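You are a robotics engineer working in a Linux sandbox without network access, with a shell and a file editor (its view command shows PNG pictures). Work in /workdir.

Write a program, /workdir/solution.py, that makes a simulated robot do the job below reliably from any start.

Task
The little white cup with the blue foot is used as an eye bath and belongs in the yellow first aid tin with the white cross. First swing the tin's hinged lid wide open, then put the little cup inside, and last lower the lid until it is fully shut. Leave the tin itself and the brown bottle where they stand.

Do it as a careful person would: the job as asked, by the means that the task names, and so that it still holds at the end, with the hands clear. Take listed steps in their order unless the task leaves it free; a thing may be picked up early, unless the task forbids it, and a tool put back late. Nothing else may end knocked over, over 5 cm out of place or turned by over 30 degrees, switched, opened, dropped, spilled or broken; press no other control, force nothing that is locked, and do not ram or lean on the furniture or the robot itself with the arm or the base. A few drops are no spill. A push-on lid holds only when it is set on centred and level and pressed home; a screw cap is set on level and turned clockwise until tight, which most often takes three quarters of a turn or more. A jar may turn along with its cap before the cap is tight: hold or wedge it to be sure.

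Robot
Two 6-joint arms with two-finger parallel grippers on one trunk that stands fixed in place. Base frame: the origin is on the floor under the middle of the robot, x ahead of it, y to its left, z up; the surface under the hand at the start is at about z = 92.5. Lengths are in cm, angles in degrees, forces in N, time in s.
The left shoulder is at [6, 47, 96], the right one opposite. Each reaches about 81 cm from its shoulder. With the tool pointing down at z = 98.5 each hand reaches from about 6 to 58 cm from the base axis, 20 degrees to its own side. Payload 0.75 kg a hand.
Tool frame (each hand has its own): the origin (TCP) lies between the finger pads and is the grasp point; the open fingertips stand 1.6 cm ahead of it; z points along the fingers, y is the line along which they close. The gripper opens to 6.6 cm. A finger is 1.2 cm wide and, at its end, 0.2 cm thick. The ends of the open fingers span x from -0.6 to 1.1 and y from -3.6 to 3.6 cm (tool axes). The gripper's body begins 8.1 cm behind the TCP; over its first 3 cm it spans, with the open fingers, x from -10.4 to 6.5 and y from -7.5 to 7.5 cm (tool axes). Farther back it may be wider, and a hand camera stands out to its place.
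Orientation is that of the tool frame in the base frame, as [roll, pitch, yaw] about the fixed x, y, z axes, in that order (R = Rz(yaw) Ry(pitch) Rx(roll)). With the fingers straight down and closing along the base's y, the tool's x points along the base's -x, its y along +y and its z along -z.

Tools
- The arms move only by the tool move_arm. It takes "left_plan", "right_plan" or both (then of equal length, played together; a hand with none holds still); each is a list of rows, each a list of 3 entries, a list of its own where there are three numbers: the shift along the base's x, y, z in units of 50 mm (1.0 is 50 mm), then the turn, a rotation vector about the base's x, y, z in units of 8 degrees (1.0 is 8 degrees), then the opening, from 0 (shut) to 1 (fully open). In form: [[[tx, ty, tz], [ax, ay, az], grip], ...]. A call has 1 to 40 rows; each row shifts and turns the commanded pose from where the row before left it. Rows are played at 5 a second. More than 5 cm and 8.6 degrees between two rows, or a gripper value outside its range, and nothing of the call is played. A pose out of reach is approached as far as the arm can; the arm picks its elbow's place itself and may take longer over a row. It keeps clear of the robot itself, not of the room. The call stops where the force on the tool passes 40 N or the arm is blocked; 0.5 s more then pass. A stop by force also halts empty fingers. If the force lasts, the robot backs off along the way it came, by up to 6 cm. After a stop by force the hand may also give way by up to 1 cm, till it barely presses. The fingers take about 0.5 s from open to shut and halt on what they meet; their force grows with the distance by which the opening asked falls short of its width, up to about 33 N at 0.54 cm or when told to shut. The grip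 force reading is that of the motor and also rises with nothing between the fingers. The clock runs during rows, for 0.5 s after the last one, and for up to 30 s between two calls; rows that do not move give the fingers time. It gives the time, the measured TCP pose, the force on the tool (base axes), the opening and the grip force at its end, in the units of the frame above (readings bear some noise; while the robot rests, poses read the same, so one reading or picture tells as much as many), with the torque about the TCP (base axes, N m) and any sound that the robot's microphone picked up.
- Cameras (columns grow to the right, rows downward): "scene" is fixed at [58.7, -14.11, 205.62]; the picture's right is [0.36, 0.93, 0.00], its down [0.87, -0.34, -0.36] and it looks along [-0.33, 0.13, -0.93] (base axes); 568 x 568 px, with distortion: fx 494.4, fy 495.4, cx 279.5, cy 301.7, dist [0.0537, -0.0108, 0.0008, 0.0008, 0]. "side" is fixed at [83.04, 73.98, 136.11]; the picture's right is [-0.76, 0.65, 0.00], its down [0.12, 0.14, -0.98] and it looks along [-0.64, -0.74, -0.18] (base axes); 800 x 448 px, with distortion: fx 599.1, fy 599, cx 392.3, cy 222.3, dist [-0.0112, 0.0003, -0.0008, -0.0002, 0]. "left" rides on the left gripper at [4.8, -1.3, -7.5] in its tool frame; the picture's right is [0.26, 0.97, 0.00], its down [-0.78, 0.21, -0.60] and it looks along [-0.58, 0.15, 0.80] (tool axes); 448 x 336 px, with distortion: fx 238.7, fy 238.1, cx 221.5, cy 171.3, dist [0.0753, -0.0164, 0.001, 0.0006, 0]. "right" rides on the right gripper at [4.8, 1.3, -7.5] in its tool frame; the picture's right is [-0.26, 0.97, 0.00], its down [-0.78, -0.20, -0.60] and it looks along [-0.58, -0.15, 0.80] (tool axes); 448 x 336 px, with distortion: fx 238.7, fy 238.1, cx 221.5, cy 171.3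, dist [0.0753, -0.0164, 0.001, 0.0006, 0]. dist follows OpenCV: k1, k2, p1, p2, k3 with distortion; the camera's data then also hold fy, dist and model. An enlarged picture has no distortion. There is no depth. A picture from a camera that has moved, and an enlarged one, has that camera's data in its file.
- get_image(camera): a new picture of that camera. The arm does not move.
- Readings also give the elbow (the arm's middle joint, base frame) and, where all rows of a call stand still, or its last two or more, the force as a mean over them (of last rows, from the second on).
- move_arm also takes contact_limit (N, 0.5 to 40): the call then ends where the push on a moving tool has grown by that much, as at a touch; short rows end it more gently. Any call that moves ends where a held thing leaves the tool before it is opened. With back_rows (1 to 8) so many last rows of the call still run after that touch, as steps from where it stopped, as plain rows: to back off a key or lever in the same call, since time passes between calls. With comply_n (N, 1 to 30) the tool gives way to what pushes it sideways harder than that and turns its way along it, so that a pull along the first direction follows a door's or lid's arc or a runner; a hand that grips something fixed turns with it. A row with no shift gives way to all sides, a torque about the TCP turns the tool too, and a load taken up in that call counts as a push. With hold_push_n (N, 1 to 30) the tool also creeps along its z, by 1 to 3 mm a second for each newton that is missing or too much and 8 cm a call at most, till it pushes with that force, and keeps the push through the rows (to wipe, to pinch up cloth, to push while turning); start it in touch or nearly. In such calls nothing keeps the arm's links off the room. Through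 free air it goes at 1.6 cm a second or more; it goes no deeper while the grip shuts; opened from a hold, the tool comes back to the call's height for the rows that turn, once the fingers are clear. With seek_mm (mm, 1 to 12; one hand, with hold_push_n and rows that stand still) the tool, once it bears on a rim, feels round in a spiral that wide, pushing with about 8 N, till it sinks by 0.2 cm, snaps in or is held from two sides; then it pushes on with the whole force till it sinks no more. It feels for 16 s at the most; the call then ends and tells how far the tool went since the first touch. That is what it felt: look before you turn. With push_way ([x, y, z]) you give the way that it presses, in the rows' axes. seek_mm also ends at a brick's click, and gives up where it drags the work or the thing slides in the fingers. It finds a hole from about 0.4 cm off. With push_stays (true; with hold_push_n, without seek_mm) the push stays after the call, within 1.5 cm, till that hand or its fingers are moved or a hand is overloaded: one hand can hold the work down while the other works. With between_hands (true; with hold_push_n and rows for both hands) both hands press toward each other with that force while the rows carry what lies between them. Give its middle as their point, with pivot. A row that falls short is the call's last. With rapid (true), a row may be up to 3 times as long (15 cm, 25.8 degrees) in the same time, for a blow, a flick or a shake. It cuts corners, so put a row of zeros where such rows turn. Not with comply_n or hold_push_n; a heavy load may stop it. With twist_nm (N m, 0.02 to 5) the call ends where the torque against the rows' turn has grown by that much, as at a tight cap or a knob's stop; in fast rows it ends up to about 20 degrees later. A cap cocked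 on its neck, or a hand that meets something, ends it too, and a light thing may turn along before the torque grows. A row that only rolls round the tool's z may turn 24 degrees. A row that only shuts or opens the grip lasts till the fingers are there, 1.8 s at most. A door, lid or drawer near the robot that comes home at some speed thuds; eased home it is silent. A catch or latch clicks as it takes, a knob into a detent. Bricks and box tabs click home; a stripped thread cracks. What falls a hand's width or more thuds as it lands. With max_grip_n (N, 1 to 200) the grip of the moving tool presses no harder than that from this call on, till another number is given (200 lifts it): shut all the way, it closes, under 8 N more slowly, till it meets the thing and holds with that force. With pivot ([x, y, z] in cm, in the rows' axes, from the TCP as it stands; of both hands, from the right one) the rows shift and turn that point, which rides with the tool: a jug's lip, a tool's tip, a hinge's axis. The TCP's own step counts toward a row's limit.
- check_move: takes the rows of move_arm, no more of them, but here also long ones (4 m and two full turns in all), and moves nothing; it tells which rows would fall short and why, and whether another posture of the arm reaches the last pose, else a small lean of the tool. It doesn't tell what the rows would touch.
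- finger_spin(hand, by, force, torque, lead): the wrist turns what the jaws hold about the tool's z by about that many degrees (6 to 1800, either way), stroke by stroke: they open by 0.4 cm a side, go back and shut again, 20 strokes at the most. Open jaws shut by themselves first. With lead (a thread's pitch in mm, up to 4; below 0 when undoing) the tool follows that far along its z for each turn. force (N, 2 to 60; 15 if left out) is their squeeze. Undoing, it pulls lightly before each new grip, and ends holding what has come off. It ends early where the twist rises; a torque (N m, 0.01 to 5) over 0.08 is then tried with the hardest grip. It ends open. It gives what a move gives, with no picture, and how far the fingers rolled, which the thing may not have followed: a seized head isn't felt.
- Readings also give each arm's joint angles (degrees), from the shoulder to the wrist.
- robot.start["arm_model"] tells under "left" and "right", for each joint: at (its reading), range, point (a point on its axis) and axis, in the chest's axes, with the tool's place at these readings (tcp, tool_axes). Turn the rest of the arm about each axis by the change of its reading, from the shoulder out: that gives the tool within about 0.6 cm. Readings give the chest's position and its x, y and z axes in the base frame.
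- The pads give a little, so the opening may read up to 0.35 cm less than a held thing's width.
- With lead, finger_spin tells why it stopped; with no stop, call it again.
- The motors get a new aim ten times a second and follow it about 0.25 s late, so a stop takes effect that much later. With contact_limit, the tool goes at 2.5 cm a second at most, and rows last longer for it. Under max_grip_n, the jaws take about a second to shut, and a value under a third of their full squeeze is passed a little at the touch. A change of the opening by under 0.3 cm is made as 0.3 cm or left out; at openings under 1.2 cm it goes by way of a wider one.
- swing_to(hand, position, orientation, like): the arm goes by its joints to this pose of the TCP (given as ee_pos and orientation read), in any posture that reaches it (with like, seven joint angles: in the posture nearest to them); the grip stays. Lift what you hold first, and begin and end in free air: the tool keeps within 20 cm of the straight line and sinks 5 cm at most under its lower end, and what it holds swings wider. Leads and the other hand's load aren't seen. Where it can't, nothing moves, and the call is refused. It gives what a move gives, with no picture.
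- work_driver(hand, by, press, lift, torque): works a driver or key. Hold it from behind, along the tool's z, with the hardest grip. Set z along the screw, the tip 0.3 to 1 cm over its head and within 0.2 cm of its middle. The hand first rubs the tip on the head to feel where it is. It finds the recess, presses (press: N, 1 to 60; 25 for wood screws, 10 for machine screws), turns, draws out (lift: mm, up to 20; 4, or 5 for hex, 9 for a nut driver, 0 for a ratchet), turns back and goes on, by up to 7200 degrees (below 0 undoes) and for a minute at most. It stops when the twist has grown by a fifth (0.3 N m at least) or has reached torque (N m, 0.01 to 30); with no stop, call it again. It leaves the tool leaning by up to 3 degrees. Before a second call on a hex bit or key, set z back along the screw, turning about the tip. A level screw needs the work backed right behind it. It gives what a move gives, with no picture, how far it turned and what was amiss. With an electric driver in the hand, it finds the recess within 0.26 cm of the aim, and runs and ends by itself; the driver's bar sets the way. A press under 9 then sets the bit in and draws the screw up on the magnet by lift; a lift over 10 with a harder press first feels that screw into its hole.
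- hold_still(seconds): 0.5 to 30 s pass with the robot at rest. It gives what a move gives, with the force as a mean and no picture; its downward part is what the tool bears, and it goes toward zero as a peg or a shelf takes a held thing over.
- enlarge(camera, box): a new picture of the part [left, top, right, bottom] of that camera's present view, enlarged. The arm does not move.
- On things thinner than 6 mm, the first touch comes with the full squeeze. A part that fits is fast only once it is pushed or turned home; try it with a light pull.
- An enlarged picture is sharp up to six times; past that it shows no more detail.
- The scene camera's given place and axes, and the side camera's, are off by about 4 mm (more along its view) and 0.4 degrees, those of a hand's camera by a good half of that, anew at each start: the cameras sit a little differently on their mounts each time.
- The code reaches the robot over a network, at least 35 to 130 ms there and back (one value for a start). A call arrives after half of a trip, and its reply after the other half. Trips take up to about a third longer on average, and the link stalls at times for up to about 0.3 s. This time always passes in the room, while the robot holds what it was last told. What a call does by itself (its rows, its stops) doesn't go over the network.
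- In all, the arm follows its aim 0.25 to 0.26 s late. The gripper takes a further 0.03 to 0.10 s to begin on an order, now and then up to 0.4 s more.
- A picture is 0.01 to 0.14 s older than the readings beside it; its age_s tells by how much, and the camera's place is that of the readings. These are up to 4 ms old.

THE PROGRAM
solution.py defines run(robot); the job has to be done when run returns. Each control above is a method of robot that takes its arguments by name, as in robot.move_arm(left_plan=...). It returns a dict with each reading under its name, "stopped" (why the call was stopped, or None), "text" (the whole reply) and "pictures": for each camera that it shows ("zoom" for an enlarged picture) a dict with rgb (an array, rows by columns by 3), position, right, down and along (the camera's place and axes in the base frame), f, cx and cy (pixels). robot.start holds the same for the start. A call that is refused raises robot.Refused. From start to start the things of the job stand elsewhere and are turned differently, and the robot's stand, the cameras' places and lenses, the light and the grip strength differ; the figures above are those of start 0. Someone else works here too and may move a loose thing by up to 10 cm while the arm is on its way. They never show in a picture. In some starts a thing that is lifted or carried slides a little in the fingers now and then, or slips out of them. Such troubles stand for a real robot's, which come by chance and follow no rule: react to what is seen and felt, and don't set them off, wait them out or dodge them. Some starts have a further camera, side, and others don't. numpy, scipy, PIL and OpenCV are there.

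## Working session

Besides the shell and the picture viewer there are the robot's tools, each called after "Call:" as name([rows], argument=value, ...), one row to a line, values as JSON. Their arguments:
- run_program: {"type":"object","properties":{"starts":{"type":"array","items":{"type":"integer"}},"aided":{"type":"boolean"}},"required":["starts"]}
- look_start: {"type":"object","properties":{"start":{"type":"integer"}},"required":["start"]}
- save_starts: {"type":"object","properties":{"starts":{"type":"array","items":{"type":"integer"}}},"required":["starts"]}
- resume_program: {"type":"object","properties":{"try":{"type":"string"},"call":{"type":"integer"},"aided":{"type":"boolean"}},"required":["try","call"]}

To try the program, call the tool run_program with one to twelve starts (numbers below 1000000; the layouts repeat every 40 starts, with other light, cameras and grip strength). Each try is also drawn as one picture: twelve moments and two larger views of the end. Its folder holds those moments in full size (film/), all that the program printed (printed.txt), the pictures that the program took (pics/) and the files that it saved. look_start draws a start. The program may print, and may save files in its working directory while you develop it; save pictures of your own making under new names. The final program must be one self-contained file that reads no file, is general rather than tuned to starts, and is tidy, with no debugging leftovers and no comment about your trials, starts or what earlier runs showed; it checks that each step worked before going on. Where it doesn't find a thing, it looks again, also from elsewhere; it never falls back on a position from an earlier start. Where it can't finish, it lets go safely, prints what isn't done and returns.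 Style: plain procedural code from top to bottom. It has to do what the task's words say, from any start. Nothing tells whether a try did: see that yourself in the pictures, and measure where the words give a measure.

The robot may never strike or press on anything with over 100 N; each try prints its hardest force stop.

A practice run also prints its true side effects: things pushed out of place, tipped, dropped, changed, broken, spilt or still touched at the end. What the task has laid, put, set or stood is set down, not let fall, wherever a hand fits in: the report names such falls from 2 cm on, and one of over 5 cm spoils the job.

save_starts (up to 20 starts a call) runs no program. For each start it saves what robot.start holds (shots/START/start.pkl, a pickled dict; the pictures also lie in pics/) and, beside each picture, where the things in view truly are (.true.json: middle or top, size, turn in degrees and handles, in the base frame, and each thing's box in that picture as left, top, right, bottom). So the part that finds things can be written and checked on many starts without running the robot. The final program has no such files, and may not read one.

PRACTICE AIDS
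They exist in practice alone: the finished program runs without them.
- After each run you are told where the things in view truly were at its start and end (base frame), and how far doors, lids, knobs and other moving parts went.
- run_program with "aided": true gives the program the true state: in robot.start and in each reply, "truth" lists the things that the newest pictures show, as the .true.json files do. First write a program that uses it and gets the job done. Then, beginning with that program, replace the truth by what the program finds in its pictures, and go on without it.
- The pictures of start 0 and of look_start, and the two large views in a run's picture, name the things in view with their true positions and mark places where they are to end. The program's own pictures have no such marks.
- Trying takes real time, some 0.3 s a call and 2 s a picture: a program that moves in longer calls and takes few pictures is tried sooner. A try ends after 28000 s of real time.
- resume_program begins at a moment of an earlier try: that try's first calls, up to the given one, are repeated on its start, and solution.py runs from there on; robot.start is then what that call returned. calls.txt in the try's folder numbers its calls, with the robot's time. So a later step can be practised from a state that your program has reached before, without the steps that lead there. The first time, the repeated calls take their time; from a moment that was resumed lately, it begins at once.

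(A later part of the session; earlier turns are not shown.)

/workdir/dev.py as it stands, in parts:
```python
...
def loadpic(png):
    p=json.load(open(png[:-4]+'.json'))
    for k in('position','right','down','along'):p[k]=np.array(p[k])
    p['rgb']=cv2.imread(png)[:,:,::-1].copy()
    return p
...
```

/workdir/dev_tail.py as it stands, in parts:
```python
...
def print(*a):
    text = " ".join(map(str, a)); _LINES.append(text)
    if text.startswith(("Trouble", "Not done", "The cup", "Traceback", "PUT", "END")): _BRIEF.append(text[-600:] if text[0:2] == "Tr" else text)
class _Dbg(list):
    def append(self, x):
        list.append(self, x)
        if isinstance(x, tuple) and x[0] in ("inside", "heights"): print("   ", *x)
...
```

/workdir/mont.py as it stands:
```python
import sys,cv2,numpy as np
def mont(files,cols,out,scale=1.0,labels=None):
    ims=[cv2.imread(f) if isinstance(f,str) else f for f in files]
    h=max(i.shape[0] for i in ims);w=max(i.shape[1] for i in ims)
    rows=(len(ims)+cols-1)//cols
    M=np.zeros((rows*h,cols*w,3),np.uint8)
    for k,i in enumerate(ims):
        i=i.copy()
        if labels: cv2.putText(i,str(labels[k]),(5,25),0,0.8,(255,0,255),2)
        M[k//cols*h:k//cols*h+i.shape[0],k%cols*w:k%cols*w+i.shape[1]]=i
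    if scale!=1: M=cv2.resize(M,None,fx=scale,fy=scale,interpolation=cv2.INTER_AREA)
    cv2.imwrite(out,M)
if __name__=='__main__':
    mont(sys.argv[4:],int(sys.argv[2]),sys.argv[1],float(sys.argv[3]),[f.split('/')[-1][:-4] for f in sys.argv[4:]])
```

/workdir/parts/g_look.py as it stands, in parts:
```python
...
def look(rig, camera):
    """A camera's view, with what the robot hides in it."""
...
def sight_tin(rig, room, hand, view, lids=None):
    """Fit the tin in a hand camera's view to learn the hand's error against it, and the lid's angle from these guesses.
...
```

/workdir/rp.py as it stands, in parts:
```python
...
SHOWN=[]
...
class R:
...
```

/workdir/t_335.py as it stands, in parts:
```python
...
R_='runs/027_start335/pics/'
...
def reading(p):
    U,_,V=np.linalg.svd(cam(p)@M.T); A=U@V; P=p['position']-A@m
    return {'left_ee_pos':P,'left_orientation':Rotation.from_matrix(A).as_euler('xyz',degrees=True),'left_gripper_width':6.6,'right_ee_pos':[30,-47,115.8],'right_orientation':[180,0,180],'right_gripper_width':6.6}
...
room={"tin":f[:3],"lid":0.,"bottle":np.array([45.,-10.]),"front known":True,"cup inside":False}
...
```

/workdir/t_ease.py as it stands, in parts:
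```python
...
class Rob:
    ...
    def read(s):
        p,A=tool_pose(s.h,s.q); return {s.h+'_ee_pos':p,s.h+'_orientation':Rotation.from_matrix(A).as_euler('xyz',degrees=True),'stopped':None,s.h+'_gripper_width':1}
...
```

```bash
cd /workdir && cat parts/h_job.py
```

```text
# ---------------------------------------------------------------- the job

def open_lid(rig, room):
    """Hook the lower fingertip under the lid's lip and take it round the hinge, till the lid is seen to stand wide open.

    Should that fail, the fingertip reaches a little deeper the next time.
    """
    hand, places, axes, lids = plan_opening(room, rig["cameras"])
    come_to_tin(rig, room, hand, places[0], axes[0])
    for stretch, step, tolerance in ((slice(0, 1), 2.5, 0.8), (slice(1, 2), 2.5, 0.6), (slice(2, 3), 0.5, 0.25)):
        creep(rig, hand, places[stretch], axes[stretch], step, tolerance)
        sight_tin(rig, room, hand, look(rig, hand))
    room["lid touched"], room["depth"] = True, min(room["depth"] + 0.2, 0.6)
    creep(rig, hand, places[3:7], axes[3:7], 0.5, 0.2)
    room["lid"] = lids[6]
    if lids[0] < 15 and sight_tin(rig, room, hand, look(rig, hand), [lids[0], lids[6]]) and room["lid"] < lids[6] - 8:
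        raise Unfinished("the fingertip missed the lid's lip")
    for place, tool_axes, room["lid"] in zip(places[7:-1], axes[7:-1], lids[7:-1]):
        creep(rig, hand, [place], tool_axes, 1.2, 0.5)
    seen = find_tin(look(rig, "scene"), room["tin"], (80, WIDE_OPEN))
    if seen is not None and 2 < WIDE_OPEN - seen[3] < 15:
        rig["error"] = rig["error"] - np.r_[np.zeros(3), np.radians(WIDE_OPEN - seen[3]) * LIFTING_RADIUS * turn("z", seen[2])[:, 0]]
        creep(rig, hand, places[-2:-1], axes[-2:-1], 0.6, 0.3)
    creep(rig, hand, places[-1:], axes[-1:], 2.0, 0.8)
    withdraw(rig, room)


def pick_cup(rig, room):
    """Take the cup and lift it."""
    hand, grip, spin, seats = plan_carrying(room)
    places, axes = picking_path(room["cup"], grip, spin)
    come_near(rig, room, hand, places[0], axes, bowl_middle(room["cup"]) + grid((-3.5, 3.5), (-3.5, 3.5), (-4.5, 2.0)))
    check_cup(rig, room, hand)
    if picking_gap(grip) < FULL_GAP:
        set_gap(rig, hand, picking_gap(grip))
    for stretch, step, tolerance in ((slice(0, 2), 2.0, 0.3), (slice(2, 3), 0.8, 0.25)):
        creep(rig, hand, places[stretch], axes, step, tolerance)
        check_cup(rig, room, hand)
    creep(rig, hand, places[2:3], axes, 1.0, 0.2)
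    if not 0.3 * grip[2] < set_gap(rig, hand, 0.0) < grip[2] + 1.2:
        set_gap(rig, hand, picking_gap(grip))
        raise Unfinished("the fingers missed the cup")
    rig["held"], room["cup"] = {"hand": hand, "grip": grip, "seats": seats, "tries": 0}, None
    creep(rig, hand, places[3:], axes, 2.5, 1.0)
    look(rig, hand)
    withdraw(rig, room)


def plan_setting_down(rig, room, seats, *spins):
    """The best of the seats for the cup as it sits in the fingers, and its path down to it."""
    cost, _, seat, path = plan_lowering(room, rig["held"]["hand"], as_table(rig["held"]["grip"]), np.zeros((1, 1)), seats, *spins)
    if cost > TOO_RISKY:
        raise Unfinished("the cup can't be set down safely")
    return seat, path


def set_cup_down(rig, room, seats):
    """Lower the cup onto the best of the seats, looking again on the way, let go and leave as the hand came."""
    hand = rig["held"]["hand"]
    seat, path = plan_setting_down(rig, room, seats)
    in_tin = seat[0][2] > COUNTER + 5
    places, axes = hand_path(*path, rig["held"]["grip"])
    if not in_tin:
        come_near(rig, room, hand, places[0], axes[0], None)
    else:
        come_to_tin(rig, room, hand, places[0], axes[0])
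        for place in between(true_pose(rig, hand)[0], places[0] + UP, 3)[1:]:
            creep(rig, hand, [place], axes[0], 2.0, 0.5)
            sight_tin(rig, room, hand, look(rig, hand))
        # With the hand's error known, less of the arm's reach has to be kept in reserve.
        spin = np.degrees(np.arctan2(path[1][-1, 1, 0], path[1][-1, 0, 0]))
        _, path = plan_setting_down(rig, dict(room, shift=rig["error"][3:], slack=1.2), [seat], (spin - 12, spin + 12))
    planned = rig["held"]["grip"]
    for k in range(4):
        places, axes = hand_path(*path, rig["held"]["grip"])
        creep(rig, hand, places[k:k + 1], axes[k], 1.5, 0.4)
        if k > 1:
            view = look(rig, hand)
            if length(rig["held"]["grip"][0] - planned[0]) > 1.0 or length(turn_between(rig["held"]["grip"][1], planned[1])) > 10:
                raise Unfinished("the cup has shifted in the fingers")
            if in_tin:
                sight_tin(rig, room, hand, view)
    places, axes = hand_path(*path, rig["held"]["grip"])
    foot = cup_in_hand(rig["held"]["grip"])[0]
    if ease(rig, hand, foot, path[0][4] - (0.0 if in_tin else 3.0) * UP, -0.25) > 0.8 and in_tin:
        raise Unfinished("the cup doesn't get down to its seat")
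    rig["held"] = None
    rig["cup left at"], room["cup"] = (seat[0], None) if in_tin else (None, np.r_[seat[0][:2], 0, 0])
    set_gap(rig, hand, rig["reading"][hand + "_gripper_width"] + (LEAVING_PLAY if in_tin else PICKING_PLAY))
    ease(rig, hand, np.zeros(3), true_pose(rig, hand)[0] + 1.3 * (places[3] - places[4]), 0.6)
    creep(rig, hand, places[2:0:-1], axes[2:0:-1], 1.0, 0.4)
    withdraw(rig, room)


def spots_to_stand(rig, room):
    """Seats on the counter for the cup in the hand; the nearer, the better."""
    place = pose_of(rig["reading"], rig["held"]["hand"])[0]
    return [(*cup_frame(np.r_[spot, 0, 0]), 0.05 * length(spot - place[:2])) for spot in room["free spots"]]


def carry_cup(rig, room):
    """Take the cup to where it is meant to go. Where that fails twice, it is stood on the counter for a new grip."""
    if rig["held"] is None:
        pick_cup(rig, room)
    held = rig["held"]
    held["tries"] += 1
    set_cup_down(rig, room, spots_to_stand(rig, room) if held["tries"] > 2 and len(room["free spots"]) else held["seats"])


def shut_lid(rig, room):
    """Push the lid round its hinge with the shut fingers, ease it home and press it lightly."""
    hand, places, axes, lids = plan_shutting(room, rig["cameras"])
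    come_to_tin(rig, room, hand, places[0], axes[0])
    set_gap(rig, hand, 0.0)
    creep(rig, hand, places[:1], axes[:1], 2.5, 0.6)
    sight_tin(rig, room, hand, look(rig, hand))
    for k in range(1, len(lids) - 1):
        if k == 1 or lids[k] > 9:
            room["lid"] = lids[k]
            creep(rig, hand, places[k:k + 1], axes[k], 1.5, 0.5)
    ease(rig, hand, FINGERTIP, true_place(rig, hand, FINGERTIP) - 5 * UP, -0.25)
    room["lid"] = 0.0
    creep(rig, hand, places[-1:], axes[-1:], 2.5, 1.0)
    withdraw(rig, room)


def steps_left(rig, room):
    """The steps that are still to do, in their order."""
    steps = [(open_lid, "opening the lid"), (carry_cup, "putting the cup into the tin"), (shut_lid, "shutting the lid")]
    if room["cup inside"]:
        return steps[2:] if room["lid"] > SHUT_ENOUGH else []
    return steps[1:] if room["lid"] > OPEN_ENOUGH or rig["held"] else steps


def attempt(action, rig, room, tries=1):
    """Run an action, again if need be, and tell whether it got through. Later plans shun the way the hand was turned at a failure."""
    for _ in range(tries):
        try:
            action(rig, room)
            return True
        except (Unfinished, rig["robot"].Refused) as trouble:
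            print("Trouble:", trouble)
            room["failures"].append((rig["hand"], true_pose(rig, rig["hand"])[1]))
    return False


def let_go(rig, room):
    """Stand a cup that is still in the hand on the counter."""
    if rig["held"] and len(room["free spots"]):
        set_cup_down(rig, room, spots_to_stand(rig, room))


def run(robot):
    start = robot.start
    rig = {"robot": robot, "reading": start, "gaps": dict.fromkeys(HANDS, FULL_GAP), "held": None, "cup left at": None,
           "hand": HANDS[0], "at work": False, "error": np.zeros(6), "sighting": None,
           "cameras": {hand: camera_mount(start, hand) for hand in HANDS},
           "mount errors": {hand: mount_error(start, hand) for hand in HANDS}}
    room = {"tin": None, "front known": False, "lid": 0.0, "lid touched": False, "depth": 0.0, "bottle": None,
            "cup": None, "cup inside": False, "not the cup": [],
            "clutter": BACK_OF_COUNTER - MAP_CORNER[0] - np.indices(MAP_SIZE, np.float32)[0], "free spots": [], "edge": 0.0,
            "shift": np.zeros(3), "slack": 2.3, "failures": []}
    steps = steps_left(rig, room)
    for _ in range(MOST_ROUNDS):
        if not (rig["held"] or attempt(survey, rig, room, 3)):
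            break
        steps = steps_left(rig, room)
        if not steps:
            break
        if attempt(steps[0][0], rig, room):
            room["failures"] = []
        attempt(withdraw, rig, room, 3)
    for action in (let_go, withdraw, park):
        attempt(action, rig, room)
    print("Not done: " + ", ".join(name for _, name in steps) if steps else "The cup is in the tin and the lid is shut.")
```

```bash
cd /workdir && cat t_335.py && cat t_lid.py && cat rp.py && cat parts/c_see.py
```

```text
from rp import *
R_='runs/027_start335/pics/'
p0=dev.loadpic(R_+'000_left.png')
def cam(p): return np.array([p['right'],p['down'],p['along']]).T
P0,A0=np.array([30.05,47.01,115.78]),turn('z',-179.9)@turn('y',-0.4)@turn('x',179.9)
M=A0.T@cam(p0); m=(p0['position']-P0)@A0
def reading(p):
    U,_,V=np.linalg.svd(cam(p)@M.T); A=U@V; P=p['position']-A@m
    return {'left_ee_pos':P,'left_orientation':Rotation.from_matrix(A).as_euler('xyz',degrees=True),'left_gripper_width':6.6,'right_ee_pos':[30,-47,115.8],'right_orientation':[180,0,180],'right_gripper_width':6.6}
st=dict(reading(p0),pictures={'left':p0}); me=mount_error(st,'left'); print('mount',me)
tin=np.array([52.9,26.3,89.])
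for n in ('001','065','115','133'):
    v=calib.make_view(dev.loadpic(R_+n+'_scene.png')); print(n,calib.find_tin(v,tin,(0,25,50,75,98)))
f=calib.find_tin(calib.make_view(dev.loadpic(R_+'115_scene.png')),tin,(0,25,50,75,98))
room={"tin":f[:3],"lid":0.,"bottle":np.array([45.,-10.]),"front known":True,"cup inside":False}
room['bottle']=calib.find_bottle(calib.make_view(dev.loadpic(R_+'115_scene.png'))); print(room['bottle'])
ims=[]
for n,lids in (('119',sorted({0.,12.,f[3]})),('125',None),('128',None),('143',None)):
    p=dev.loadpic(R_+n+'_left.png'); rig={'robot':R({'pictures':{'left':p}}),'reading':reading(p),'mount errors':{'left':me},'held':None,'error':np.zeros(6),'sighting':None}
    v=calib.look(rig,'left'); ok=calib.sight_tin(rig,room,'left',v,lids); print(n,ok,SHOWN[-1][2:5],room['lid']); ims.append(pic())
mont(ims,2,'m.png')
from rp import *
_fo=calib.fit_outlines; FITS=[]
def fo(*a):
    o=_fo(*a); FITS.append((a[2][-1],o)); return o
calib.fit_outlines=fo
for run in sorted(r[5:] for p in sys.argv[1].split(',') for r in glob.glob(f'runs/{p}*')):
    L=load(run)
    for f in L['fits']:
        if f['state'] and f['state'][2]==['survey'] and f['state'][1]['lid touched'] and f['state'][1]['lid']<65 and list(f['pictures'])[0] in HANDS and f['state'][1]['cup inside']:
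            rig,room,_=at(L,f['call']); h=list(f['pictures'])[0]; FITS.clear()
            true=[t['now'] for t in f.get('truth') or [] if 'tin lid' in t['name']]
            was=room['lid']; ok=calib.sight_tin(rig,room,h,calib.look(rig,h),sorted({0.0,12.0,23.0,room['lid']}))
            shut=[o[1]*o[2] for g,o in FITS if o[0][6]<=2]; op=[(o[1]*o[2],o[0][6]) for g,o in FITS if o[0][6]>2]
            print(run,f['call'],'true',true,'was',was,'->',round(room['lid'],1),'shut %.0f'%max(shut,default=0),'open %.0f at %.1f'%max(op,default=(0,0)),flush=True)
# replay helper: rebuild (rig, room, view) at a logged picture
from calib import *
SHOWN=[]
def SHOW(view, model, numbers, share, count, cov, name): SHOWN.append((view, model, numbers, share, count, cov, name))
import calib; calib.SHOW=SHOW
_mv=calib.make_view
def mv(p):
    v=_mv(p); v['pic']=p; return v
calib.make_view=mv
class R:
    def __init__(s,f): s.f=f
    def get_image(s,camera): return s.f
    def enlarge(s,**k): return s.f
def load(run): return pickle.load(open(f'runs/{run}/log.pkl','rb'))
def at(L,call):
    f=[f for f in L['fits'] if f['call']==call][0]
    rig,room,stack=pickle.loads(pickle.dumps(f['state']))
    rig['robot']=R(f); rig['reading']=f['reading']
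    room['clutter']=BACK_OF_COUNTER - MAP_CORNER[0] - np.indices(MAP_SIZE, np.float32)[0]
    return rig,room,f
def pic(k=-1,s=2):
    view, model, numbers,*_=SHOWN[k]
    return draw(view['pic'],view,model(numbers),s)
# ---------------------------------------------------------------- pictures

def pixels(view, points):
    """Where points show in a view, and how far ahead of the camera they lie."""
    seen = (points - view["place"]) @ view["axes"].T
    return seen[..., :2] / np.maximum(seen[..., 2:], 0.05) * view["focal"] + view["centre"], seen[..., 2]


def rays(view, spots):
    flat = (np.asarray(spots, float) - view["centre"]) / view["focal"]
    return np.concatenate([flat, np.ones(flat.shape[:-1] + (1,))], axis=-1) @ view["axes"]


def sample(image, spots, outside=0.0):
    """An image's values at an array of pixel positions."""
    flat = spots.reshape(-1, 2)
    padded = np.zeros((-(-len(flat) // 1024) * 1024 or 1024, 2), np.float32)
    padded[:len(flat)] = np.clip(flat, -9999, 9999)
    values = cv2.remap(image, padded.reshape(-1, 1024, 2), None, cv2.INTER_LINEAR, borderValue=outside)
    return values.ravel()[:len(flat)].reshape(spots.shape[:-1])


def hull(view, part):
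    """Numbers of the vertices that outline a convex part in a view, and all its vertices' pixels."""
    spots, depth = pixels(view, part)
    ahead = np.flatnonzero(depth > 1.0)
    if len(ahead) < 3:
        return ahead[:0], spots
    return ahead[cv2.convexHull(spots[ahead].astype(np.float32), returnPoints=False).ravel()], spots


def silhouette(view, parts, grow=0):
    """Mask of what convex parts cover in a view, widened by some pixels."""
    mask = np.zeros(view["light"].shape, np.uint8)
    for part in parts:
        corners, spots = hull(view, part)
        if len(corners):
            cv2.fillConvexPoly(mask, np.round(spots[corners] * 8).astype(np.int32), 1, shift=3)
    if grow:
        mask = cv2.dilate(mask, cv2.getStructuringElement(cv2.MORPH_ELLIPSE, (2 * grow + 1, 2 * grow + 1)))
    return mask.astype(np.float32)


def make_view(picture):
    """A picture freed of distortion, with its camera and the colour measures that tell things apart."""
    focal = np.array([picture["f"], picture.get("fy", picture["f"])])
    centre = np.array([picture["cx"], picture["cy"]])
    rgb = np.asarray(picture["rgb"], np.float32)
    shown = np.ones(rgb.shape[:2], np.float32)
    if picture.get("dist") is not None:
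        lens = np.array([[focal[0], 0, centre[0]], [0, focal[1], centre[1]], [0, 0, 1]])
        rgb, shown = (cv2.undistort(image, lens, np.asarray(picture["dist"], float)) for image in (rgb, shown))
    red, green, blue = cv2.split(rgb)
    bleached, pale = np.maximum(green - blue - 1.5 * (red - green), 0), np.minimum(blue / (red + 12), 0.9)
    return {"place": np.array(picture["position"], float), "focal": focal, "centre": centre, "doubt": 0.1,
            "axes": np.array([picture["right"], picture["down"], picture["along"]], float),
            "light": np.log(rgb.max(axis=2) + 12),
            "yellow": np.clip((green - blue + bleached) / (red + 12), 0.15, 0.75),
            "pale": pale, "white": pale + 0.3 * np.log(blue + 12),
            "blue": (blue - red) / (blue + red + 24),
            "warm": (red - blue) / (red + 12),
            "hidden": (shown < 0.99).astype(np.float32)}


def outline(view, parts):
    """Samples along the outline of a union of convex parts.

    Gives for each the numbers of the two vertices it lies between, its share of the way and its outward normal.
    """
    covered = silhouette(view, parts)
    found, first = [], 0
    for part in parts:
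        corners, spots = hull(view, part)
        if len(corners) >= 3:
            start, end = corners, np.roll(corners, -1)
            edges = spots[end] - spots[start]
            way = np.r_[0, np.cumsum(length(edges))]
            at = np.arange(1.0, way[-1], OUTLINE_STEP)
            k = np.searchsorted(way, at) - 1
            share = (at - way[k]) / (way[k + 1] - way[k])
            normal = np.c_[edges[k, 1], -edges[k, 0]] / length(edges[k])[:, None]
            free = sample(covered, spots[start[k]] + share[:, None] * edges[k] + 3 * normal, 1.0) < 0.5
            found.append(np.c_[first + start[k], first + end[k], share, normal][free])
        first += len(part)
    found = np.vstack(found) if found else np.zeros((0, 5))
    return found[:, 0].astype(int), found[:, 1].astype(int), found[:, 2:3], found[:, 3:]


def edge_offsets(measure, hidden, spots, normals, span):
    """How far along each normal the measure steps down, how sharply, and whether the spot can be seen."""
    steps = np.arange(-span - 3, span + 4)
    line = spots[:, None] + steps[:, None] * normals[:, None]
    values, covered = sample(measure, line), sample(hidden, line, 1.0) > 0.01
    n = 2 * span + 1
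    drop = sum(w * (values[:, 3 - k:3 - k + n] - values[:, 3 + k:3 + k + n]) for k, w in ((1, 0.4), (2, 0.4), (3, 0.2)))
    drop[covered[:, :n] | covered[:, 6:]] = 0.0
    best = np.argmax(drop * np.exp(-0.5 * (steps[3:-3] / span) ** 2), axis=1).clip(1, n - 2)
    before, peak, after = (drop[np.arange(len(spots)), best + k] for k in (-1, 0, 1))
    fraction = np.clip(0.5 * (after - before) / np.maximum(2 * peak - before - after, 1e-3), -1, 1)
    return best - span + fraction, peak, ~(covered[:, span] | covered[:, span + 6])


def fit_outlines(view, model, guess, doubt, spans):
    """Fit a model's outlines to a view, with a guess of its numbers and the doubt in each (or their covariance).

    model(numbers) gives layers: (convex parts, a measure that is higher on them than around them, what hides them).
    The search narrows through the spans (pixels). Gives the numbers, the share of the visible outline that
    lies on an edge, the count of those samples and the numbers' covariance.
    """
    root = np.linalg.cholesky(doubt) if np.ndim(doubt) == 2 else np.diag(doubt)
    numbers, away = np.array(guess, float), np.zeros(len(guess))
    for span in spans:
        layers = model(numbers)
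        nudged = [model(numbers + 0.001 * step) for step in root.T]
        slopes, offsets, sharpness, visible = [], [], [], []
        for k, (parts, measure, hidden) in enumerate(layers):
            start, end, share, normals = outline(view, parts)
            corners = [pixels(view, np.vstack(other[k][0]))[0] for other in [layers] + nudged]
            spots, *moved = [c[start] * (1 - share) + c[end] * share for c in corners]
            slopes.append(np.stack([np.sum((m - spots) * normals, axis=1) / 0.001 for m in moved], axis=1))
            for values, found in zip((offsets, sharpness, visible), edge_offsets(measure, hidden, spots, normals, span)):
                values.append(found)
        slopes, offsets, sharpness, visible = (np.concatenate(v) for v in (slopes, offsets, sharpness, visible))
        trust = visible * np.clip((sharpness - 0.05) / 0.15, 0, 1)
        step = np.zeros(len(guess))
        for scale in (1.0, 0.5, 0.25, 0.2):
            noise = max(scale * span, 0.8)
            weight = trust / (1 + ((offsets - slopes @ step) / noise) ** 2) ** 2 / (6 * noise ** 2)
            knowledge = slopes.T @ (slopes * weight[:, None]) + np.eye(len(guess))
            step = np.linalg.solve(knowledge, slopes.T @ (weight * offsets) - away)
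        numbers, away = numbers + root @ step, away + step
    count = np.sum((trust > 0.3) & (np.abs(offsets - slopes @ step) < 1.5))
    return numbers, count / max(visible.sum(), 1), count, root @ np.linalg.inv(knowledge) @ root.T
```

```bash
cd /workdir && cat parts/a_head.py
```

```text
"""Open the first aid tin, stand the little cup in it and shut the lid again.

Lengths are in cm and angles in degrees. The tin's frame has its origin under the middle of the tin,
x toward the side with the cross, y along the hinge and z up.
"""
import itertools

import cv2
import numpy as np
from scipy.linalg import block_diag
from scipy.spatial.transform import Rotation

HANDS = ("left", "right")
UP = np.array([0.0, 0.0, 1.0])

# The counter; appliances stand along its back
COUNTER = 92.5
BACK_OF_COUNTER = 60.0
APPLIANCE_HEIGHT = 19.0
MAP_CORNER, MAP_SIZE = np.array([10.0, -75.0]), (90, 150)

# The arms
SHOULDER = {"left": np.array([6.0, 47.0, 96.0]), "right": np.array([6.0, -47.0, 96.0])}
UPPER_ARM = np.array([5.955, 0.0, 30.0])
FOREARM = 30.0
WRIST_TO_TCP = 19.97
LONGEST_REACH, LEAST_BEND = 60.3, 13.0
JOINT_LOW = np.array([-150.0, -70.0, 8.0, -165.0, 16.0, -168.0])
JOINT_HIGH = np.array([150.0, 67.0, 165.0, 165.0, 122.0, 168.0])
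LEVEL_TOOL = np.array([[0.0, 0.0, 1.0], [0.0, 1.0, 0.0], [-1.0, 0.0, 0.0]])

# The gripper. A finger's cross sections: z, least and greatest x, inner and outer y beyond the gap.
FULL_GAP, EMPTY_GAP, PICKING_PLAY, LEAVING_PLAY = 6.6, 0.06, 2.1, 1.1
FINGER = np.array([[1.6, -0.14, 0.86, 0.0, 0.17],
                   [-2.3, -1.67, 1.62, 0.44, 2.02],
                   [-3.6, -2.2, 2.2, 0.5, 2.55],
                   [-5.0, -2.7, 3.1, 0.5, 2.8],
                   [-7.5, -2.0, 2.2, 0.6, 2.8]])
FINGERTIP = np.array([0.36, 0.0, 1.6])

# The tin, as boxes in its frame, and the bandage rolls that stand in it
BODY = np.array([[-5.5, -12.0, 0.0], [5.5, 12.0, 14.0]])
LID = np.array([[-5.45, -12.2, 14.1], [6.1, 12.2, 16.5]])
HINGE, WALL = np.array([-5.5, 0.0, 14.1]), 0.2
CROSS_HEIGHT, CROSS_ARM, CROSS_BAR = 7.9, 4.6, 1.65
ROLL_TOPS = np.array([[0.0, -7.0, 7.4], [0.0, 0.0, 7.4], [0.0, 7.0, 7.4]])
ROLL_RADIUS = 2.2
WIDE_OPEN, OPEN_ENOUGH, SHUT_ENOUGH = 98.0, 90.0, 2.0
LIFTING_RADIUS = 9.7

# The cup (bowl, stem, foot) and the bottle (body, shoulder, cap), as radius and height
CUP = [[(2.4, 5.2), (2.07, 3.15), (0.8, 2.05)], [(0.7, 2.1), (0.7, 1.1)], [(0.7, 1.1), (1.96, 0.05)]]
CUP_RADIUS, FOOT_RADIUS, CUP_HEIGHT, BOWL_HEIGHT = 2.4, 2.0, 5.2, 4.35
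CUP_BALLS = np.array([[0.0, 0.0, 4.2, 2.4], [1.4, 1.4, 1.8, 0.0], [1.4, -1.4, 1.8, 0.0], [-1.4, 1.4, 1.8, 0.0], [-1.4, -1.4, 1.8, 0.0]])
LYING = 85.6
BOTTLE = [[(3.0, 0.0), (3.0, 11.2)], [(3.0, 11.2), (1.3, 14.8)], [(1.45, 14.8), (1.45, 17.0)]]
BOTTLE_RADIUS, BOTTLE_HEIGHT = 3.0, 17.0

# Costs of plans: from here on the cup is handed over by way of the counter, or a plan is refused
RELAY_COST, TOO_RISKY = 1.5, 25.0
FREE_ROOM = 5.0
ERROR_DOUBT = np.diag([3.5, 3.5, 3.5, 1.2, 1.2, 1.0]) ** 2
MOST_ROUNDS = 20

# Pixels between the samples of an outline
OUTLINE_STEP = 4.0


class Unfinished(Exception):
    """A step could not be done."""


# ---------------------------------------------------------------- geometry

def turn(axis, angle):
    """Rotation matrices about the x, y or z axis, for one angle or an array of them."""
    angle = np.radians(np.asarray(angle, float))
    k = "xyz".index(axis)
    i, j = (k + 1) % 3, (k + 2) % 3
    matrix = np.zeros(angle.shape + (3, 3))
    matrix[..., k, k] = 1.0
    matrix[..., i, i] = matrix[..., j, j] = np.cos(angle)
    matrix[..., j, i] = np.sin(angle)
    matrix[..., i, j] = -np.sin(angle)
    return matrix


def turn_by(vector):
    return Rotation.from_rotvec(vector, degrees=True).as_matrix()


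def turn_between(first, second):
    return Rotation.from_matrix(second @ first.T).as_rotvec(degrees=True)


def aim(heading, pitch, roll):
    """Tool axes for fingers that point along a heading, pitched down and rolled."""
    return turn("z", heading) @ turn("y", pitch) @ turn("x", roll) @ LEVEL_TOOL


def length(vectors):
    return np.sqrt(np.sum(np.square(vectors), axis=-1))


def grid(*axes):
    return np.array(list(itertools.product(*axes)), float)


def box_distance(points, box):
    """Distance from a box, below zero inside it."""
    beyond = np.maximum(box[0] - points, points - box[1])
    return length(np.maximum(beyond, 0.0)) + np.minimum(beyond.max(axis=-1), 0.0)


def from_tin(tin, points):
    """Base coordinates of points in the frame of a tin that stands at (x, y, yaw)."""
    return np.asarray(points, float) @ turn("z", tin[2]).T + [tin[0], tin[1], COUNTER]


def into_tin(tin, points):
    return (points - np.array([tin[0], tin[1], COUNTER])) @ turn("z", tin[2])


def swung(points, angle):
    """Points of the shut lid (tin frame) when the lid stands open by the angle."""
    x, y, z = np.moveaxis(np.asarray(points, float) - HINGE, -1, 0)
    cos, sin = np.cos(np.radians(angle)), np.sin(np.radians(angle))
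    return np.stack(np.broadcast_arrays(x * cos - z * sin, y, x * sin + z * cos), axis=-1) + HINGE


def rounded_box(box, corner, edge):
    """Vertices of a box with rounded upright corners and rounded top and bottom edges."""
    points = []
    for sx, sy, sz in itertools.product((0, 1), repeat=3):
        sign = np.array([sx, sy, sz]) * 2 - 1
        centre = box[[sx, sy, sz], [0, 1, 2]] - sign * [corner, corner, edge]
        for around, rise in np.radians(grid((0, 30, 60, 90), (0, 45, 90))):
            radius = corner - edge * (1 - np.cos(rise))
            points.append(centre + sign * [radius * np.cos(around), radius * np.sin(around), edge * np.sin(rise)])
    return np.array(points)


def turned_shape(profile):
    """Vertices of the solid that a list of (radius, height) sweeps about the z axis."""
    around = np.radians(np.arange(0, 360, 15))
    return np.vstack([np.c_[r * np.cos(around), r * np.sin(around), np.full(len(around), z)] for r, z in profile])


def between(start, end, count):
    return start + np.linspace(0, 1, count)[:, None] * (end - start)


def finger_shape(side, gap, depths):
    """Corners of a finger's cross sections at these depths (tool frame); side is 1 or -1."""
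    sections = [[np.interp(-z, -FINGER[:, 0], column) for column in FINGER.T] for z in depths]
    return np.array([[x, side * (gap / 2 + y), z] for z, x0, x1, y0, y1 in sections for x in (x0, x1) for y in (y0, y1)])


def bowl_grips(pitches):
    """Poses of the TCP in the cup's frame (by slope and pitch) with a finger on either side of the bowl, and its width."""
    axes = aim(0, pitches, 0)[None]
    return BOWL_HEIGHT * UP - axes @ [0.3, 0.0, 0.6], axes, 4.7


def rim_grips(pitches, slopes):
    """The same with the bowl's wall between the fingers, which takes less room; the slope's sign picks the side.

    The flatter the inner finger comes in, the less deep its tip can go without its edge meeting the rim.
    """
    axes = turn("x", -slopes)[:, None] @ aim(0, pitches, 0)
    depths = np.interp(pitches, (40, 75, 105, 130), (0.55, 1.6, 1.6, 0.55))
    ahead = np.interp(pitches, (40, 70, 105, 130), (0.65, 0.45, -0.5, -0.62))
    points = np.stack(np.broadcast_arrays(ahead, np.sign(slopes)[:, None] * (2.1 - 0.16 * depths), CUP_HEIGHT - depths), axis=-1)
    return points - axes @ FINGERTIP, axes, 0.6


BODY_SHAPE = rounded_box(BODY, 1.0, 0.3)
LID_SHAPE = rounded_box(LID, 0.5, 0.5)
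CROSS_SHAPE = [grid([BODY[1, 0]], (-a, a), (CROSS_HEIGHT - b, CROSS_HEIGHT + b))
               for a, b in ((CROSS_ARM, CROSS_BAR), (CROSS_BAR, CROSS_ARM))]
HINGE_SHAPE = grid((-5.4, -4.9), (-11.0, 11.0), [13.5])
MOUTH_SHAPE = grid((-4.9, 4.9), (-11.2, 11.2), [BODY[1, 2]])
ROLL_SHAPE = [turned_shape([(ROLL_RADIUS, 0.0), (ROLL_RADIUS, -7.0)]) + top for top in ROLL_TOPS]
CUP_SHAPE = [turned_shape(profile) for profile in CUP]
BOTTLE_SHAPE = [turned_shape(profile) for profile in BOTTLE]
GRIPS = [bowl_grips(np.arange(35, 146, 5)), rim_grips(np.arange(40, 131, 5), np.array([-13, -8, -3, 3, 8, 13]))]
```

```bash
cd /workdir && export OMP_NUM_THREADS=1 && cat calib.py | head -40; cat build.sh; cat runs/027_start335/printed.txt; cat > t_335b.py <<'EOF'
exec(open('t_335.py').read().split("ims=[]")[0])
_fo=calib.fit_outlines; FITS=[]
def fo(*a):
    o=_fo(*a); FITS.append((a[2][-1],o)); return o
calib.fit_outlines=fo
for n in ('119','125','128','143'):
    p=dev.loadpic(R_+n+'_left.png'); rig={'robot':R({'pictures':{'left':p}}),'reading':reading(p),'mount errors':{'left':me},'held':None,'error':np.zeros(6),'sighting':None}
    FITS.clear(); room['lid']=0.
    v=calib.look(rig,'left'); ok=calib.sight_tin(rig,room,'left',v,[0.,3.,6.,9.,12.]); print(n,ok,SHOWN[-1][2:5],room['lid'])
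    for g in (0.,3.,6.,9.,12.):
        o=max([o for gg,o in FITS if gg==g],key=lambda o:o[1]*o[2]); print('   guess',g,'-> lid %.1f share %.2f count %d merit %.0f'%(o[0][6],o[1],o[2],o[1]*o[2]), np.round(o[0][:6],1))
EOF
time python3 t_335b.py
```

```text
import sys
import glob
DBG=[]
for _f in sorted(glob.glob('/workdir/parts/*.py')): exec(compile(open(_f).read(),_f,'exec'))
np.set_printoptions(suppress=True,precision=2,linewidth=170)
import dev,pickle,glob
from mont import mont
def draw(pic,view,layers,s=2):
    rgb=pic['rgb']
    if 'dist' in pic:
        K=np.array([[pic['f'],0,pic['cx']],[0,pic['fy'],pic['cy']],[0,0,1]]);rgb=cv2.undistort(rgb,K,np.array(pic['dist']))
    im=cv2.resize(rgb[:,:,::-1],None,fx=s,fy=s,interpolation=cv2.INTER_CUBIC)
    for parts,m,h in layers:
        a,b,t,n=outline(view,parts);c=pixels(view,np.vstack(parts))[0];sp=c[a]*(1-t)+c[b]*t
        o,pk,vis=edge_offsets(m,h,sp,n,4)
        for p,oo,k,v in zip(sp,o,pk,vis):
            col=(128,128,128) if not v else (0,255,0) if abs(oo)<1.5 and k>.095 else (255,0,255)
            cv2.circle(im,tuple((((p+.5)*s-.5)*8).astype(int)),10,col,-1,cv2.LINE_AA,3)
    return im
#!/bin/bash
# build.sh dev  -> solution.py with logging;  build.sh -> clean solution.py
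cd /workdir
if [ "$1" = dev ]; then cat parts/*.py dev_tail.py > solution.py
else cat parts/*.py | grep -v -e '^ *DBG\.' -e '^ *SHOW(' > solution.py; fi
python3 -c "import ast;ast.parse(open('solution.py').read())" && wc -l solution.py
Trouble: the fingertip missed the lid's lip
Trouble: the fingertip missed the lid's lip
Trouble: the hand camera doesn't show the tin where it was seen
The cup is in the tin and the lid is shut.
mount [0. 0. 0.]
001 [52.06 25.14 89.91  0.  ]
065 [52.   24.76 90.93  0.  ]
115 [52.02 24.51 91.74  1.4 ]
133 [52.01 24.51 91.79  0.86]
[51.45 -5.59]
119 True (array([ 2.39, -2.22, -2.05, -0.35,  1.64, -0.09,  0.74]), np.float64(0.5238095238095238), np.int64(110)) 0.0
   guess 0.0 -> lid 0.7 share 0.52 count 110 merit 58 [ 2.4 -2.2 -2.1 -0.3  1.6 -0.1]
   guess 3.0 -> lid 1.3 share 0.52 count 109 merit 56 [ 2.5 -2.4 -2.1 -0.3  1.6 -0.1]
   guess 6.0 -> lid 3.2 share 0.43 count 91 merit 39 [ 0.9 -2.4 -1.5  0.   1.2 -0.4]
   guess 9.0 -> lid 10.7 share 0.47 count 101 merit 47 [ 0.8 -2.8 -1.8 -0.   1.1  0.2]
   guess 12.0 -> lid 12.7 share 0.49 count 107 merit 53 [ 1.1 -2.4 -1.9 -0.1  1.2 -0.1]
125 True (array([ 3.03,  1.02, -5.19, -0.43,  2.52,  0.35,  3.15]), np.float64(0.6714975845410628), np.int64(139)) 3.1547261822867014
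   guess 0.0 -> lid 0.9 share 0.33 count 63 merit 21 [ 0.1  0.8 -5.8  0.   0.5  0.1]
   guess 3.0 -> lid 1.1 share 0.30 count 57 merit 17 [ 0.2  0.7 -5.8  0.1  0.5  0.1]
   guess 6.0 -> lid 3.2 share 0.67 count 139 merit 93 [ 3.   1.  -5.2 -0.4  2.5  0.4]
   guess 9.0 -> lid 6.4 share 0.46 count 101 merit 47 [ 2.1  1.7 -6.6 -1.   1.3  0.1]
   guess 12.0 -> lid 8.0 share 0.43 count 96 merit 41 [ 2.   1.9 -7.  -1.1  1.   0. ]
128 False (array([ 2.61,  1.45, -4.31,  0.21,  1.64,  0.28,  2.2 ]), np.float64(0.43646408839779005), np.int64(79)) 0.0
   guess 0.0 -> lid 0.5 share 0.43 count 79 merit 34 [ 0.1  4.8 -4.1 -0.5  1.2  0.2]
   guess 3.0 -> lid 2.2 share 0.44 count 79 merit 34 [ 2.6  1.4 -4.3  0.2  1.6  0.3]
   guess 6.0 -> lid 4.5 share 0.41 count 75 merit 31 [ 0.2  4.7 -4.2 -0.5  1.1  0.1]
   guess 9.0 -> lid 6.9 share 0.38 count 71 merit 27 [ 0.4  4.4 -4.2 -0.4  1.1  0.1]
   guess 12.0 -> lid 10.7 share 0.38 count 75 merit 29 [ 0.1  4.9 -4.2 -0.5  1.2  0.1]
143 True (array([ 1.55,  1.4 , -5.23,  0.18,  2.95,  0.57,  3.31]), np.float64(0.9086538461538461), np.int64(189)) 3.305339234744426
   guess 0.0 -> lid -8.3 share 0.87 count 189 merit 165 [ 1.8  1.5 -5.9 -0.2  2.9  0.4]
   guess 3.0 -> lid 4.0 share 0.44 count 85 merit 37 [-1.5  2.1 -2.8  0.4  0.   0.4]
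   guess 6.0 -> lid 3.3 share 0.91 count 189 merit 172 [ 1.5  1.4 -5.2  0.2  2.9  0.6]
   guess 9.0 -> lid 7.3 share 0.45 count 87 merit 39 [-1.9  2.  -2.3  0.5 -0.5  0.3]
   guess 12.0 -> lid 3.3 share 0.91 count 189 merit 172 [ 1.4  1.2 -5.5  0.   2.9  0.7]
real	0m13.731s
user	0m13.224s
sys	0m0.335s
```

```bash
cd /workdir && cat t_acc.py; ls runs | tr '\n' ' '; cat parts/f_move.py
```

```text
# replay the sightings of every put into the tin; error of the estimated cup centre against the truth (tin frame)
from rp import *
import os
from multiprocessing import Pool
def tin_truth(T,tin):
    t=[x for x in T if x['name']=='first aid tin']
    if not t: return None
    y=t[0]['yaw']-90; y+=180*round((tin[2]-y)/180)
    return np.r_[t[0]['centre'][:2],y]
def one(run):
    L=load(run); out=[]; chain=None
    for f in L['fits']:
        if not f['state'] or 'set_cup_down' not in f['state'][2]: chain=None; continue
        rig,room,f=at(L,f['call'])
        if not rig['held'] or rig['held']['seats'][0][0][2]<COUNTER+5: continue
        hand=rig['held']['hand']
        if rig['sighting'] is None: chain=[]; out.append(chain); st=(np.zeros(6),None,rig['held']['grip'])
        if chain is None: continue
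        rig['error'],rig['sighting'],rig['held']['grip']=st
        ok=calib.sight_tin(rig,room,hand,calib.look(rig,hand))
        st=(rig['error'],rig['sighting'],rig['held']['grip'])
        p,A=true_pose(rig,hand); foot,ax=cup_in_hand(rig['held']['grip'])
        est=into_tin(room['tin'],p+A@(foot+2.6*ax[:,2]))
        T=f.get('truth') or []; cup=[x for x in T if x['name']=='egg cup']; tt=tin_truth(T,room['tin'])
        chain.append((f['call'],ok,None if not cup or tt is None else into_tin(tt,np.array(cup[0]['centre']))-est, np.degrees(np.arctan2(-rig['held']['grip'][1][2,2],rig['held']['grip'][1][0,2]))))
    return run,out
if __name__=='__main__':
    runs=sorted(r for r in os.listdir('runs') if r[:3] in sys.argv[1].split(',') and os.path.exists(f'runs/{r}/log.pkl'))
    with Pool(2) as P: res=P.map(one,runs,1)
    E=[];F=[]
    for run,out in res:
        for ch in out:
            if len(ch)>=4 and ch[-1][2] is not None:
                E.append(ch[-1][2]); F.append(ch[0][2] if ch[0][2] is not None else np.zeros(3))
                if len(sys.argv)>2 or length(ch[-1][2][:2])>0.45: print(run[9:],'p%.0f'%ch[-1][3],''.join('x-'[not c[1]] for c in ch),'first',ch[0][2],'last',ch[-1][2])
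    E=np.array(E);F=np.array(F);print(len(E),'mean',E.mean(0),'rms',np.sqrt((E**2).mean(0)),'first rms',np.sqrt((F**2).mean(0)),'worst',np.sort(length(E[:,:2]))[-5:])
003_start7 003_start8 004_start0 005_start19 006_start19 008_start24 009_start24 010_start21 010_start24 011_start14 011_start19 011_start24 011_start8 012_start19 013_start19 014_start14 015_start19 016_start0 017_start1 017_start19 017_start33 017_start8 018_start8 019_start40 019_start41 019_start42 019_start46 019_start51 019_start54 019_start63 019_start65 019_start69 019_start70 019_start75 019_start77 020_start123 020_start124 020_start125 020_start129 020_start130 020_start132 020_start133 020_start135 020_start136 020_start137 020_start138 020_start140 022_start129 022_start133 022_start142 022_start146 022_start147 022_start148 022_start151 022_start152 022_start154 022_start158 022_start159 022_start51 023_start240 023_start248 023_start251 023_start253 023_start258 023_start263 023_start266 023_start273 023_start274 023_start276 023_start278 023_start279 024_start300 024_start301 024_start302 024_start303 024_start304 024_start305 024_start306 024_start307 024_start308 024_start309 024_start310 024_start311 025_start312 025_start313 025_start314 025_start315 025_start316 025_start317 025_start318 025_start319 025_start320 025_start321 025_start322 025_start350 026_start323 026_start324 026_start325 026_start326 026_start327 026_start328 026_start329 026_start330 026_start331 026_start332 026_start333 026_start334 027_start335 027_start336 027_start337 027_start338 027_start339 027_start340 027_start341 027_start342 027_start343 027_start344 027_start345 027_start346 028_start336 029_start336 030_start336 # ---------------------------------------------------------------- moving

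def holds_cup(rig, hand):
    return rig["held"] is not None and rig["held"]["hand"] == hand


def wrist_of(rig, hand):
    place, axes = pose_of(rig["reading"], hand)
    return place - WRIST_TO_TCP * axes[:, 2]


def stopped_by_friction(rig, hand):
    """Near full stretch the joints' friction alone reads as a large force along the arm."""
    arm = wrist_of(rig, hand) - SHOULDER[hand]
    across = length(np.cross(rig["reading"][hand + "_force"], arm)) / length(arm)
    return "force" in rig["reading"]["stopped"] and length(arm) > LONGEST_REACH - 4 and across < 14


def command(rig, hand, poses, rest=0):
    """Lead the tool through poses, counted from where it is read, so that each call also takes up the arm's sag."""
    place, axes = pose_of(rig["reading"], hand)
    grip, rows = rig["gaps"][hand] / FULL_GAP, []
    for next_place, next_axes in poses:
        shift, spin = next_place - place, turn_between(axes, next_axes)
        count = int(max(length(shift) / 3.5, length(spin) / 7.5)) + 1
        rows += [[(shift / count / 5).tolist(), (spin / count / 8).tolist(), grip]] * count
        place, axes = next_place, next_axes
    rows += [[[0.0] * 3, [0.0] * 3, grip]] * rest
    for first in range(0, len(rows), 40):
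        rig["reading"] = rig["robot"].move_arm(**{hand + "_plan": rows[first:first + 40]})
        if holds_cup(rig, hand) and rig["reading"][hand + "_gripper_width"] < EMPTY_GAP:
            rig["held"], rig["cup left at"] = None, pose_of(rig["reading"], hand)[0]
            raise Unfinished("the cup slipped out of the fingers")
        if rig["reading"]["stopped"]:
            if stopped_by_friction(rig, hand):
                return
            raise Unfinished(f"the {hand} arm was stopped ({rig['reading']['stopped']})")


def set_gap(rig, hand, gap):
    rig["gaps"][hand] = min(gap, FULL_GAP)
    command(rig, hand, [], rest=4)
    return rig["reading"][hand + "_gripper_width"]


def off_by(rig, hand, place, axes):
    """How far the tool is read from a pose, with five degrees counted as a centimetre."""
    now_place, now_axes = pose_of(rig["reading"], hand)
    return np.hypot(length(place - now_place), length(turn_between(now_axes, axes)) / 5)


def settle(rig, hand, place, axes, tolerance):
    """Go to a pose and correct toward the tolerance, without building up a hard push on what may be in the way."""
    pushed = 0.0
    for _ in range(6):
        command(rig, hand, [(place, axes)])
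        off = off_by(rig, hand, place, axes)
        pushed += off
        if off < tolerance or pushed > 3.0:
            break
    if off > 2.5:
        raise Unfinished(f"the {hand} arm doesn't get where it should")


def true_pose(rig, hand):
    """The working hand's pose after allowing for its error: a turn about its wrist, and a shift."""
    place, axes = pose_of(rig["reading"], hand)
    true_axes = turn_by(rig["error"][:3]) @ axes
    return place - rig["error"][3:] + WRIST_TO_TCP * (true_axes - axes)[:, 2], true_axes


def reading_for(rig, hand, place, axes):
    """The reading at which the hand truly has this pose; at full stretch it is leaned a little toward the shoulder."""
    read_axes = turn_by(-rig["error"][:3]) @ axes
    place = place + rig["error"][3:] + WRIST_TO_TCP * (read_axes - axes)[:, 2]
    for _ in range(12):
        wrist = place - WRIST_TO_TCP * read_axes[:, 2] - SHOULDER[hand]
        if length(wrist) > LONGEST_REACH - 0.1:
            about = np.cross(read_axes[:, 2], wrist)
            read_axes = turn_by(0.5 * about / length(about)) @ read_axes
    return place, read_axes


def creep(rig, hand, places, axes, step, tolerance):
    """Go through true poses in short straight steps, catching up at each of them."""
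    place, now_axes = true_pose(rig, hand)
    for next_place, next_axes in zip(places, np.broadcast_to(axes, (len(places), 3, 3))):
        shift, spin = next_place - place, turn_between(now_axes, next_axes)
        count = int(max(length(shift), length(spin) / 5) / step) + 1
        for share in np.arange(1, count + 1) / count:
            settle(rig, hand, *reading_for(rig, hand, place + share * shift, turn_by(share * spin) @ now_axes), tolerance)
        place, now_axes = next_place, next_axes


def nudge(rig, hand, point, shift):
    """Shift a point of the tool a little. The shoulder sticks the most, so the other joints do it and the hand turns a bit."""
    place, axes = pose_of(rig["reading"], hand)
    joints, others = joints_for(hand, place, axes)[0], np.delete(np.eye(6), 1, axis=0)
    places, turned = tool_pose(hand, joints + others)
    effects = np.hstack([places - place + (turned - axes) @ point, 0.03 * turn_between(axes, turned), 0.02 * np.eye(5)])
    change = np.linalg.lstsq(effects.T, np.r_[shift, np.zeros(8)], rcond=None)[0] @ others
    command(rig, hand, [tool_pose(hand, joints + share * change) for share in (0.25, 0.5, 0.75, 1.0)])


def true_place(rig, hand, point):
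    place, axes = true_pose(rig, hand)
    return place + axes @ point


def ease(rig, hand, point, goal, step):
    """Raise or lower a point of the tool by steps to a true place, keeping it in line with that place.

    Where it bears on something before, or the wrist is nearly straight and could flip over, the last of the push
    is taken back. Gives the way that is left.
    """
    left = goal - true_place(rig, hand, point)
    least, pushed = abs(left[2]), 0.0
    DBG.append(("ways", [left]))
    while left[2] / step > 0.4:
        rise = step if length(left[:2]) < 0.2 + 0.3 * abs(left[2]) else step / 3
        nudge(rig, hand, point, np.r_[np.clip(0.7 * left[:2], -0.25, 0.25), rise])
        left = goal - true_place(rig, hand, point)
        least, pushed = (abs(left[2]), 0.0) if abs(left[2]) < least - 0.5 else (least, pushed + abs(rise))
        DBG.append(("ways", DBG.pop()[1] + [left]))
        straight = joints_for(hand, *pose_of(rig["reading"], hand))[0][4] < LEAST_BEND
        if left[2] / step > 0.4 and (pushed > 2.0 or straight):
            nudge(rig, hand, point, -1.2 * np.sign(step) * UP)
            break
    DBG.append(("heights", -np.array(DBG[-1][1])[:, 2], "xy", length(np.array(DBG[-1][1])[:, :2])))
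    return abs(left[2])


def cup_in_hand(grip):
    """The cup's foot and axes in the tool frame, for a grip (the TCP's pose in the cup's frame)."""
    return -grip[0] @ grip[1], grip[1].T


def tips_of(rig, hand):
    """Balls that cover a hand's fingers and what they hold."""
    fingers = finger_balls(rig["reading"][hand + "_gripper_width"])
    if not holds_cup(rig, hand):
        return fingers
    return np.vstack([fingers, placed(np.vstack([CUP_BALLS, [0.0, 0.0, 1.0, FOOT_RADIUS]]), *cup_in_hand(rig["held"]["grip"]))])


def moving_risks(rig, room, hand, places, axes, wanted):
    """Risks for a hand with whatever it holds. The cup is kept over the counter, where it isn't lost if it slips."""
    overhang = np.clip((room["edge"] + 5 - places[..., 0]) / 7, 0, 1)
    return pose_risks(room, hand, places, axes, room["lid"], tips_of(rig, hand), wanted) + 0.3 * holds_cup(rig, hand) * overhang


def plan_travel(rig, room, hand, place, axes):
    """Poses that lead by the joints to a pose, raised on the way as far as the things in between need."""
    start, goal = (joints_for(hand, *pose)[0] for pose in (pose_of(rig["reading"], hand), (place, axes)))
    paths = []
    for early, shoulder, elbow, level in grid((0, 0.15, 0.33), (5, 0, -5, -10, -17, -26), (-20, -10, 0, 10, 20), (0, 1)):
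        detour = np.array([0, shoulder, elbow, 0, -level * (shoulder + elbow), 0])
        first, second = (np.clip(start + share * (goal - start) + detour, JOINT_LOW + 4, JOINT_HIGH - 4)
                         for share in (early, 1 - early))
        paths.append(np.vstack([between(start, first, 8), between(first, second, 24), between(second, goal, 8)]))
    places, axes = tool_pose(hand, np.array(paths))
    risks = moving_risks(rig, room, hand, places, axes, FREE_ROOM + 1)
    best = np.argmin(risks.max(axis=1) + 3 * risks.mean(axis=1) + 0.02 * length(np.diff(places, axis=1)).sum(axis=1))
    if risks[best].max() > max(TOO_RISKY, risks[best, 0] + 1, risks[best, -1] + 1):
        raise Unfinished(f"there is no free way for the {hand} arm")
    return list(zip(places[best], axes[best]))


def plan_staging(rig, room, hand, place, axes, points, wanted=FREE_ROOM):
    """A place in free air with a view of the points, joined by a clear straight way to a pose close to the work."""
    def cost(offsets):
        way = place + offsets[:, None] * np.linspace(0.1, 1.0, 7)[:, None]
        return (2 * moving_risks(rig, room, hand, way, axes, 1.5).mean(axis=1)
                + 2 * moving_risks(rig, room, hand, way[:, -1], axes, wanted)
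                + 3 * view_costs(rig["cameras"][hand], way[:, -1], axes, points) + 0.08 * length(offsets))
    return place + search(cost, [(-16, 16), (-16, 16), (-5, 16)])[1]


def travel(rig, room, hand, place, axes):
    """Go to a pose in free air on a way that keeps clear of everything. The hand's error is unknown after that."""
    rig["hand"], rig["error"], rig["sighting"] = hand, np.zeros(6), None
    for _ in range(3):
        poses = plan_travel(rig, room, hand, place, axes)
        way = np.cumsum([0] + [length(b[0] - a[0]) / 2 + length(turn_between(a[1], b[1])) / 5 for a, b in zip(poses, poses[1:])])
        command(rig, hand, [poses[k] for k in np.flatnonzero(np.diff(way // 1)) + 1] + [(place, axes)], rest=1)
        if off_by(rig, hand, place, axes) < 4:
            return settle(rig, hand, place, axes, 0.7)
    raise Unfinished(f"the {hand} arm doesn't get where it should")


def park(rig, room, hands=HANDS):
    """Take hands back to where they began, out of the cameras' way, and open them if they are empty."""
    for hand in hands:
        place, axes = pose_of(rig["robot"].start, hand)
        if off_by(rig, hand, place, axes) > 3:
            travel(rig, room, hand, place, axes)
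        if not holds_cup(rig, hand) and rig["gaps"][hand] < FULL_GAP:
            set_gap(rig, hand, FULL_GAP)


def go(rig, room, hand, place, axes):
    """Bring one hand to a pose in free air, with the other one out of its way."""
    park(rig, room, [other for other in HANDS if other != hand])
    travel(rig, room, hand, place, axes)


def come_near(rig, room, hand, place, axes, points, wanted=FREE_ROOM):
    """Bring a hand to free air near a pose at the work, with these points in its camera's view."""
    go(rig, room, hand, plan_staging(rig, room, hand, place, axes, points, wanted), axes)
    rig["at work"] = True


def withdraw(rig, room):
    """Draw a hand that is at the work straight back into free air."""
    if rig["at work"]:
        place, axes = true_pose(rig, rig["hand"])
        creep(rig, rig["hand"], [plan_staging(rig, room, rig["hand"], place, axes, None)], axes, 2.5, 1.2)
        rig["at work"] = False
```

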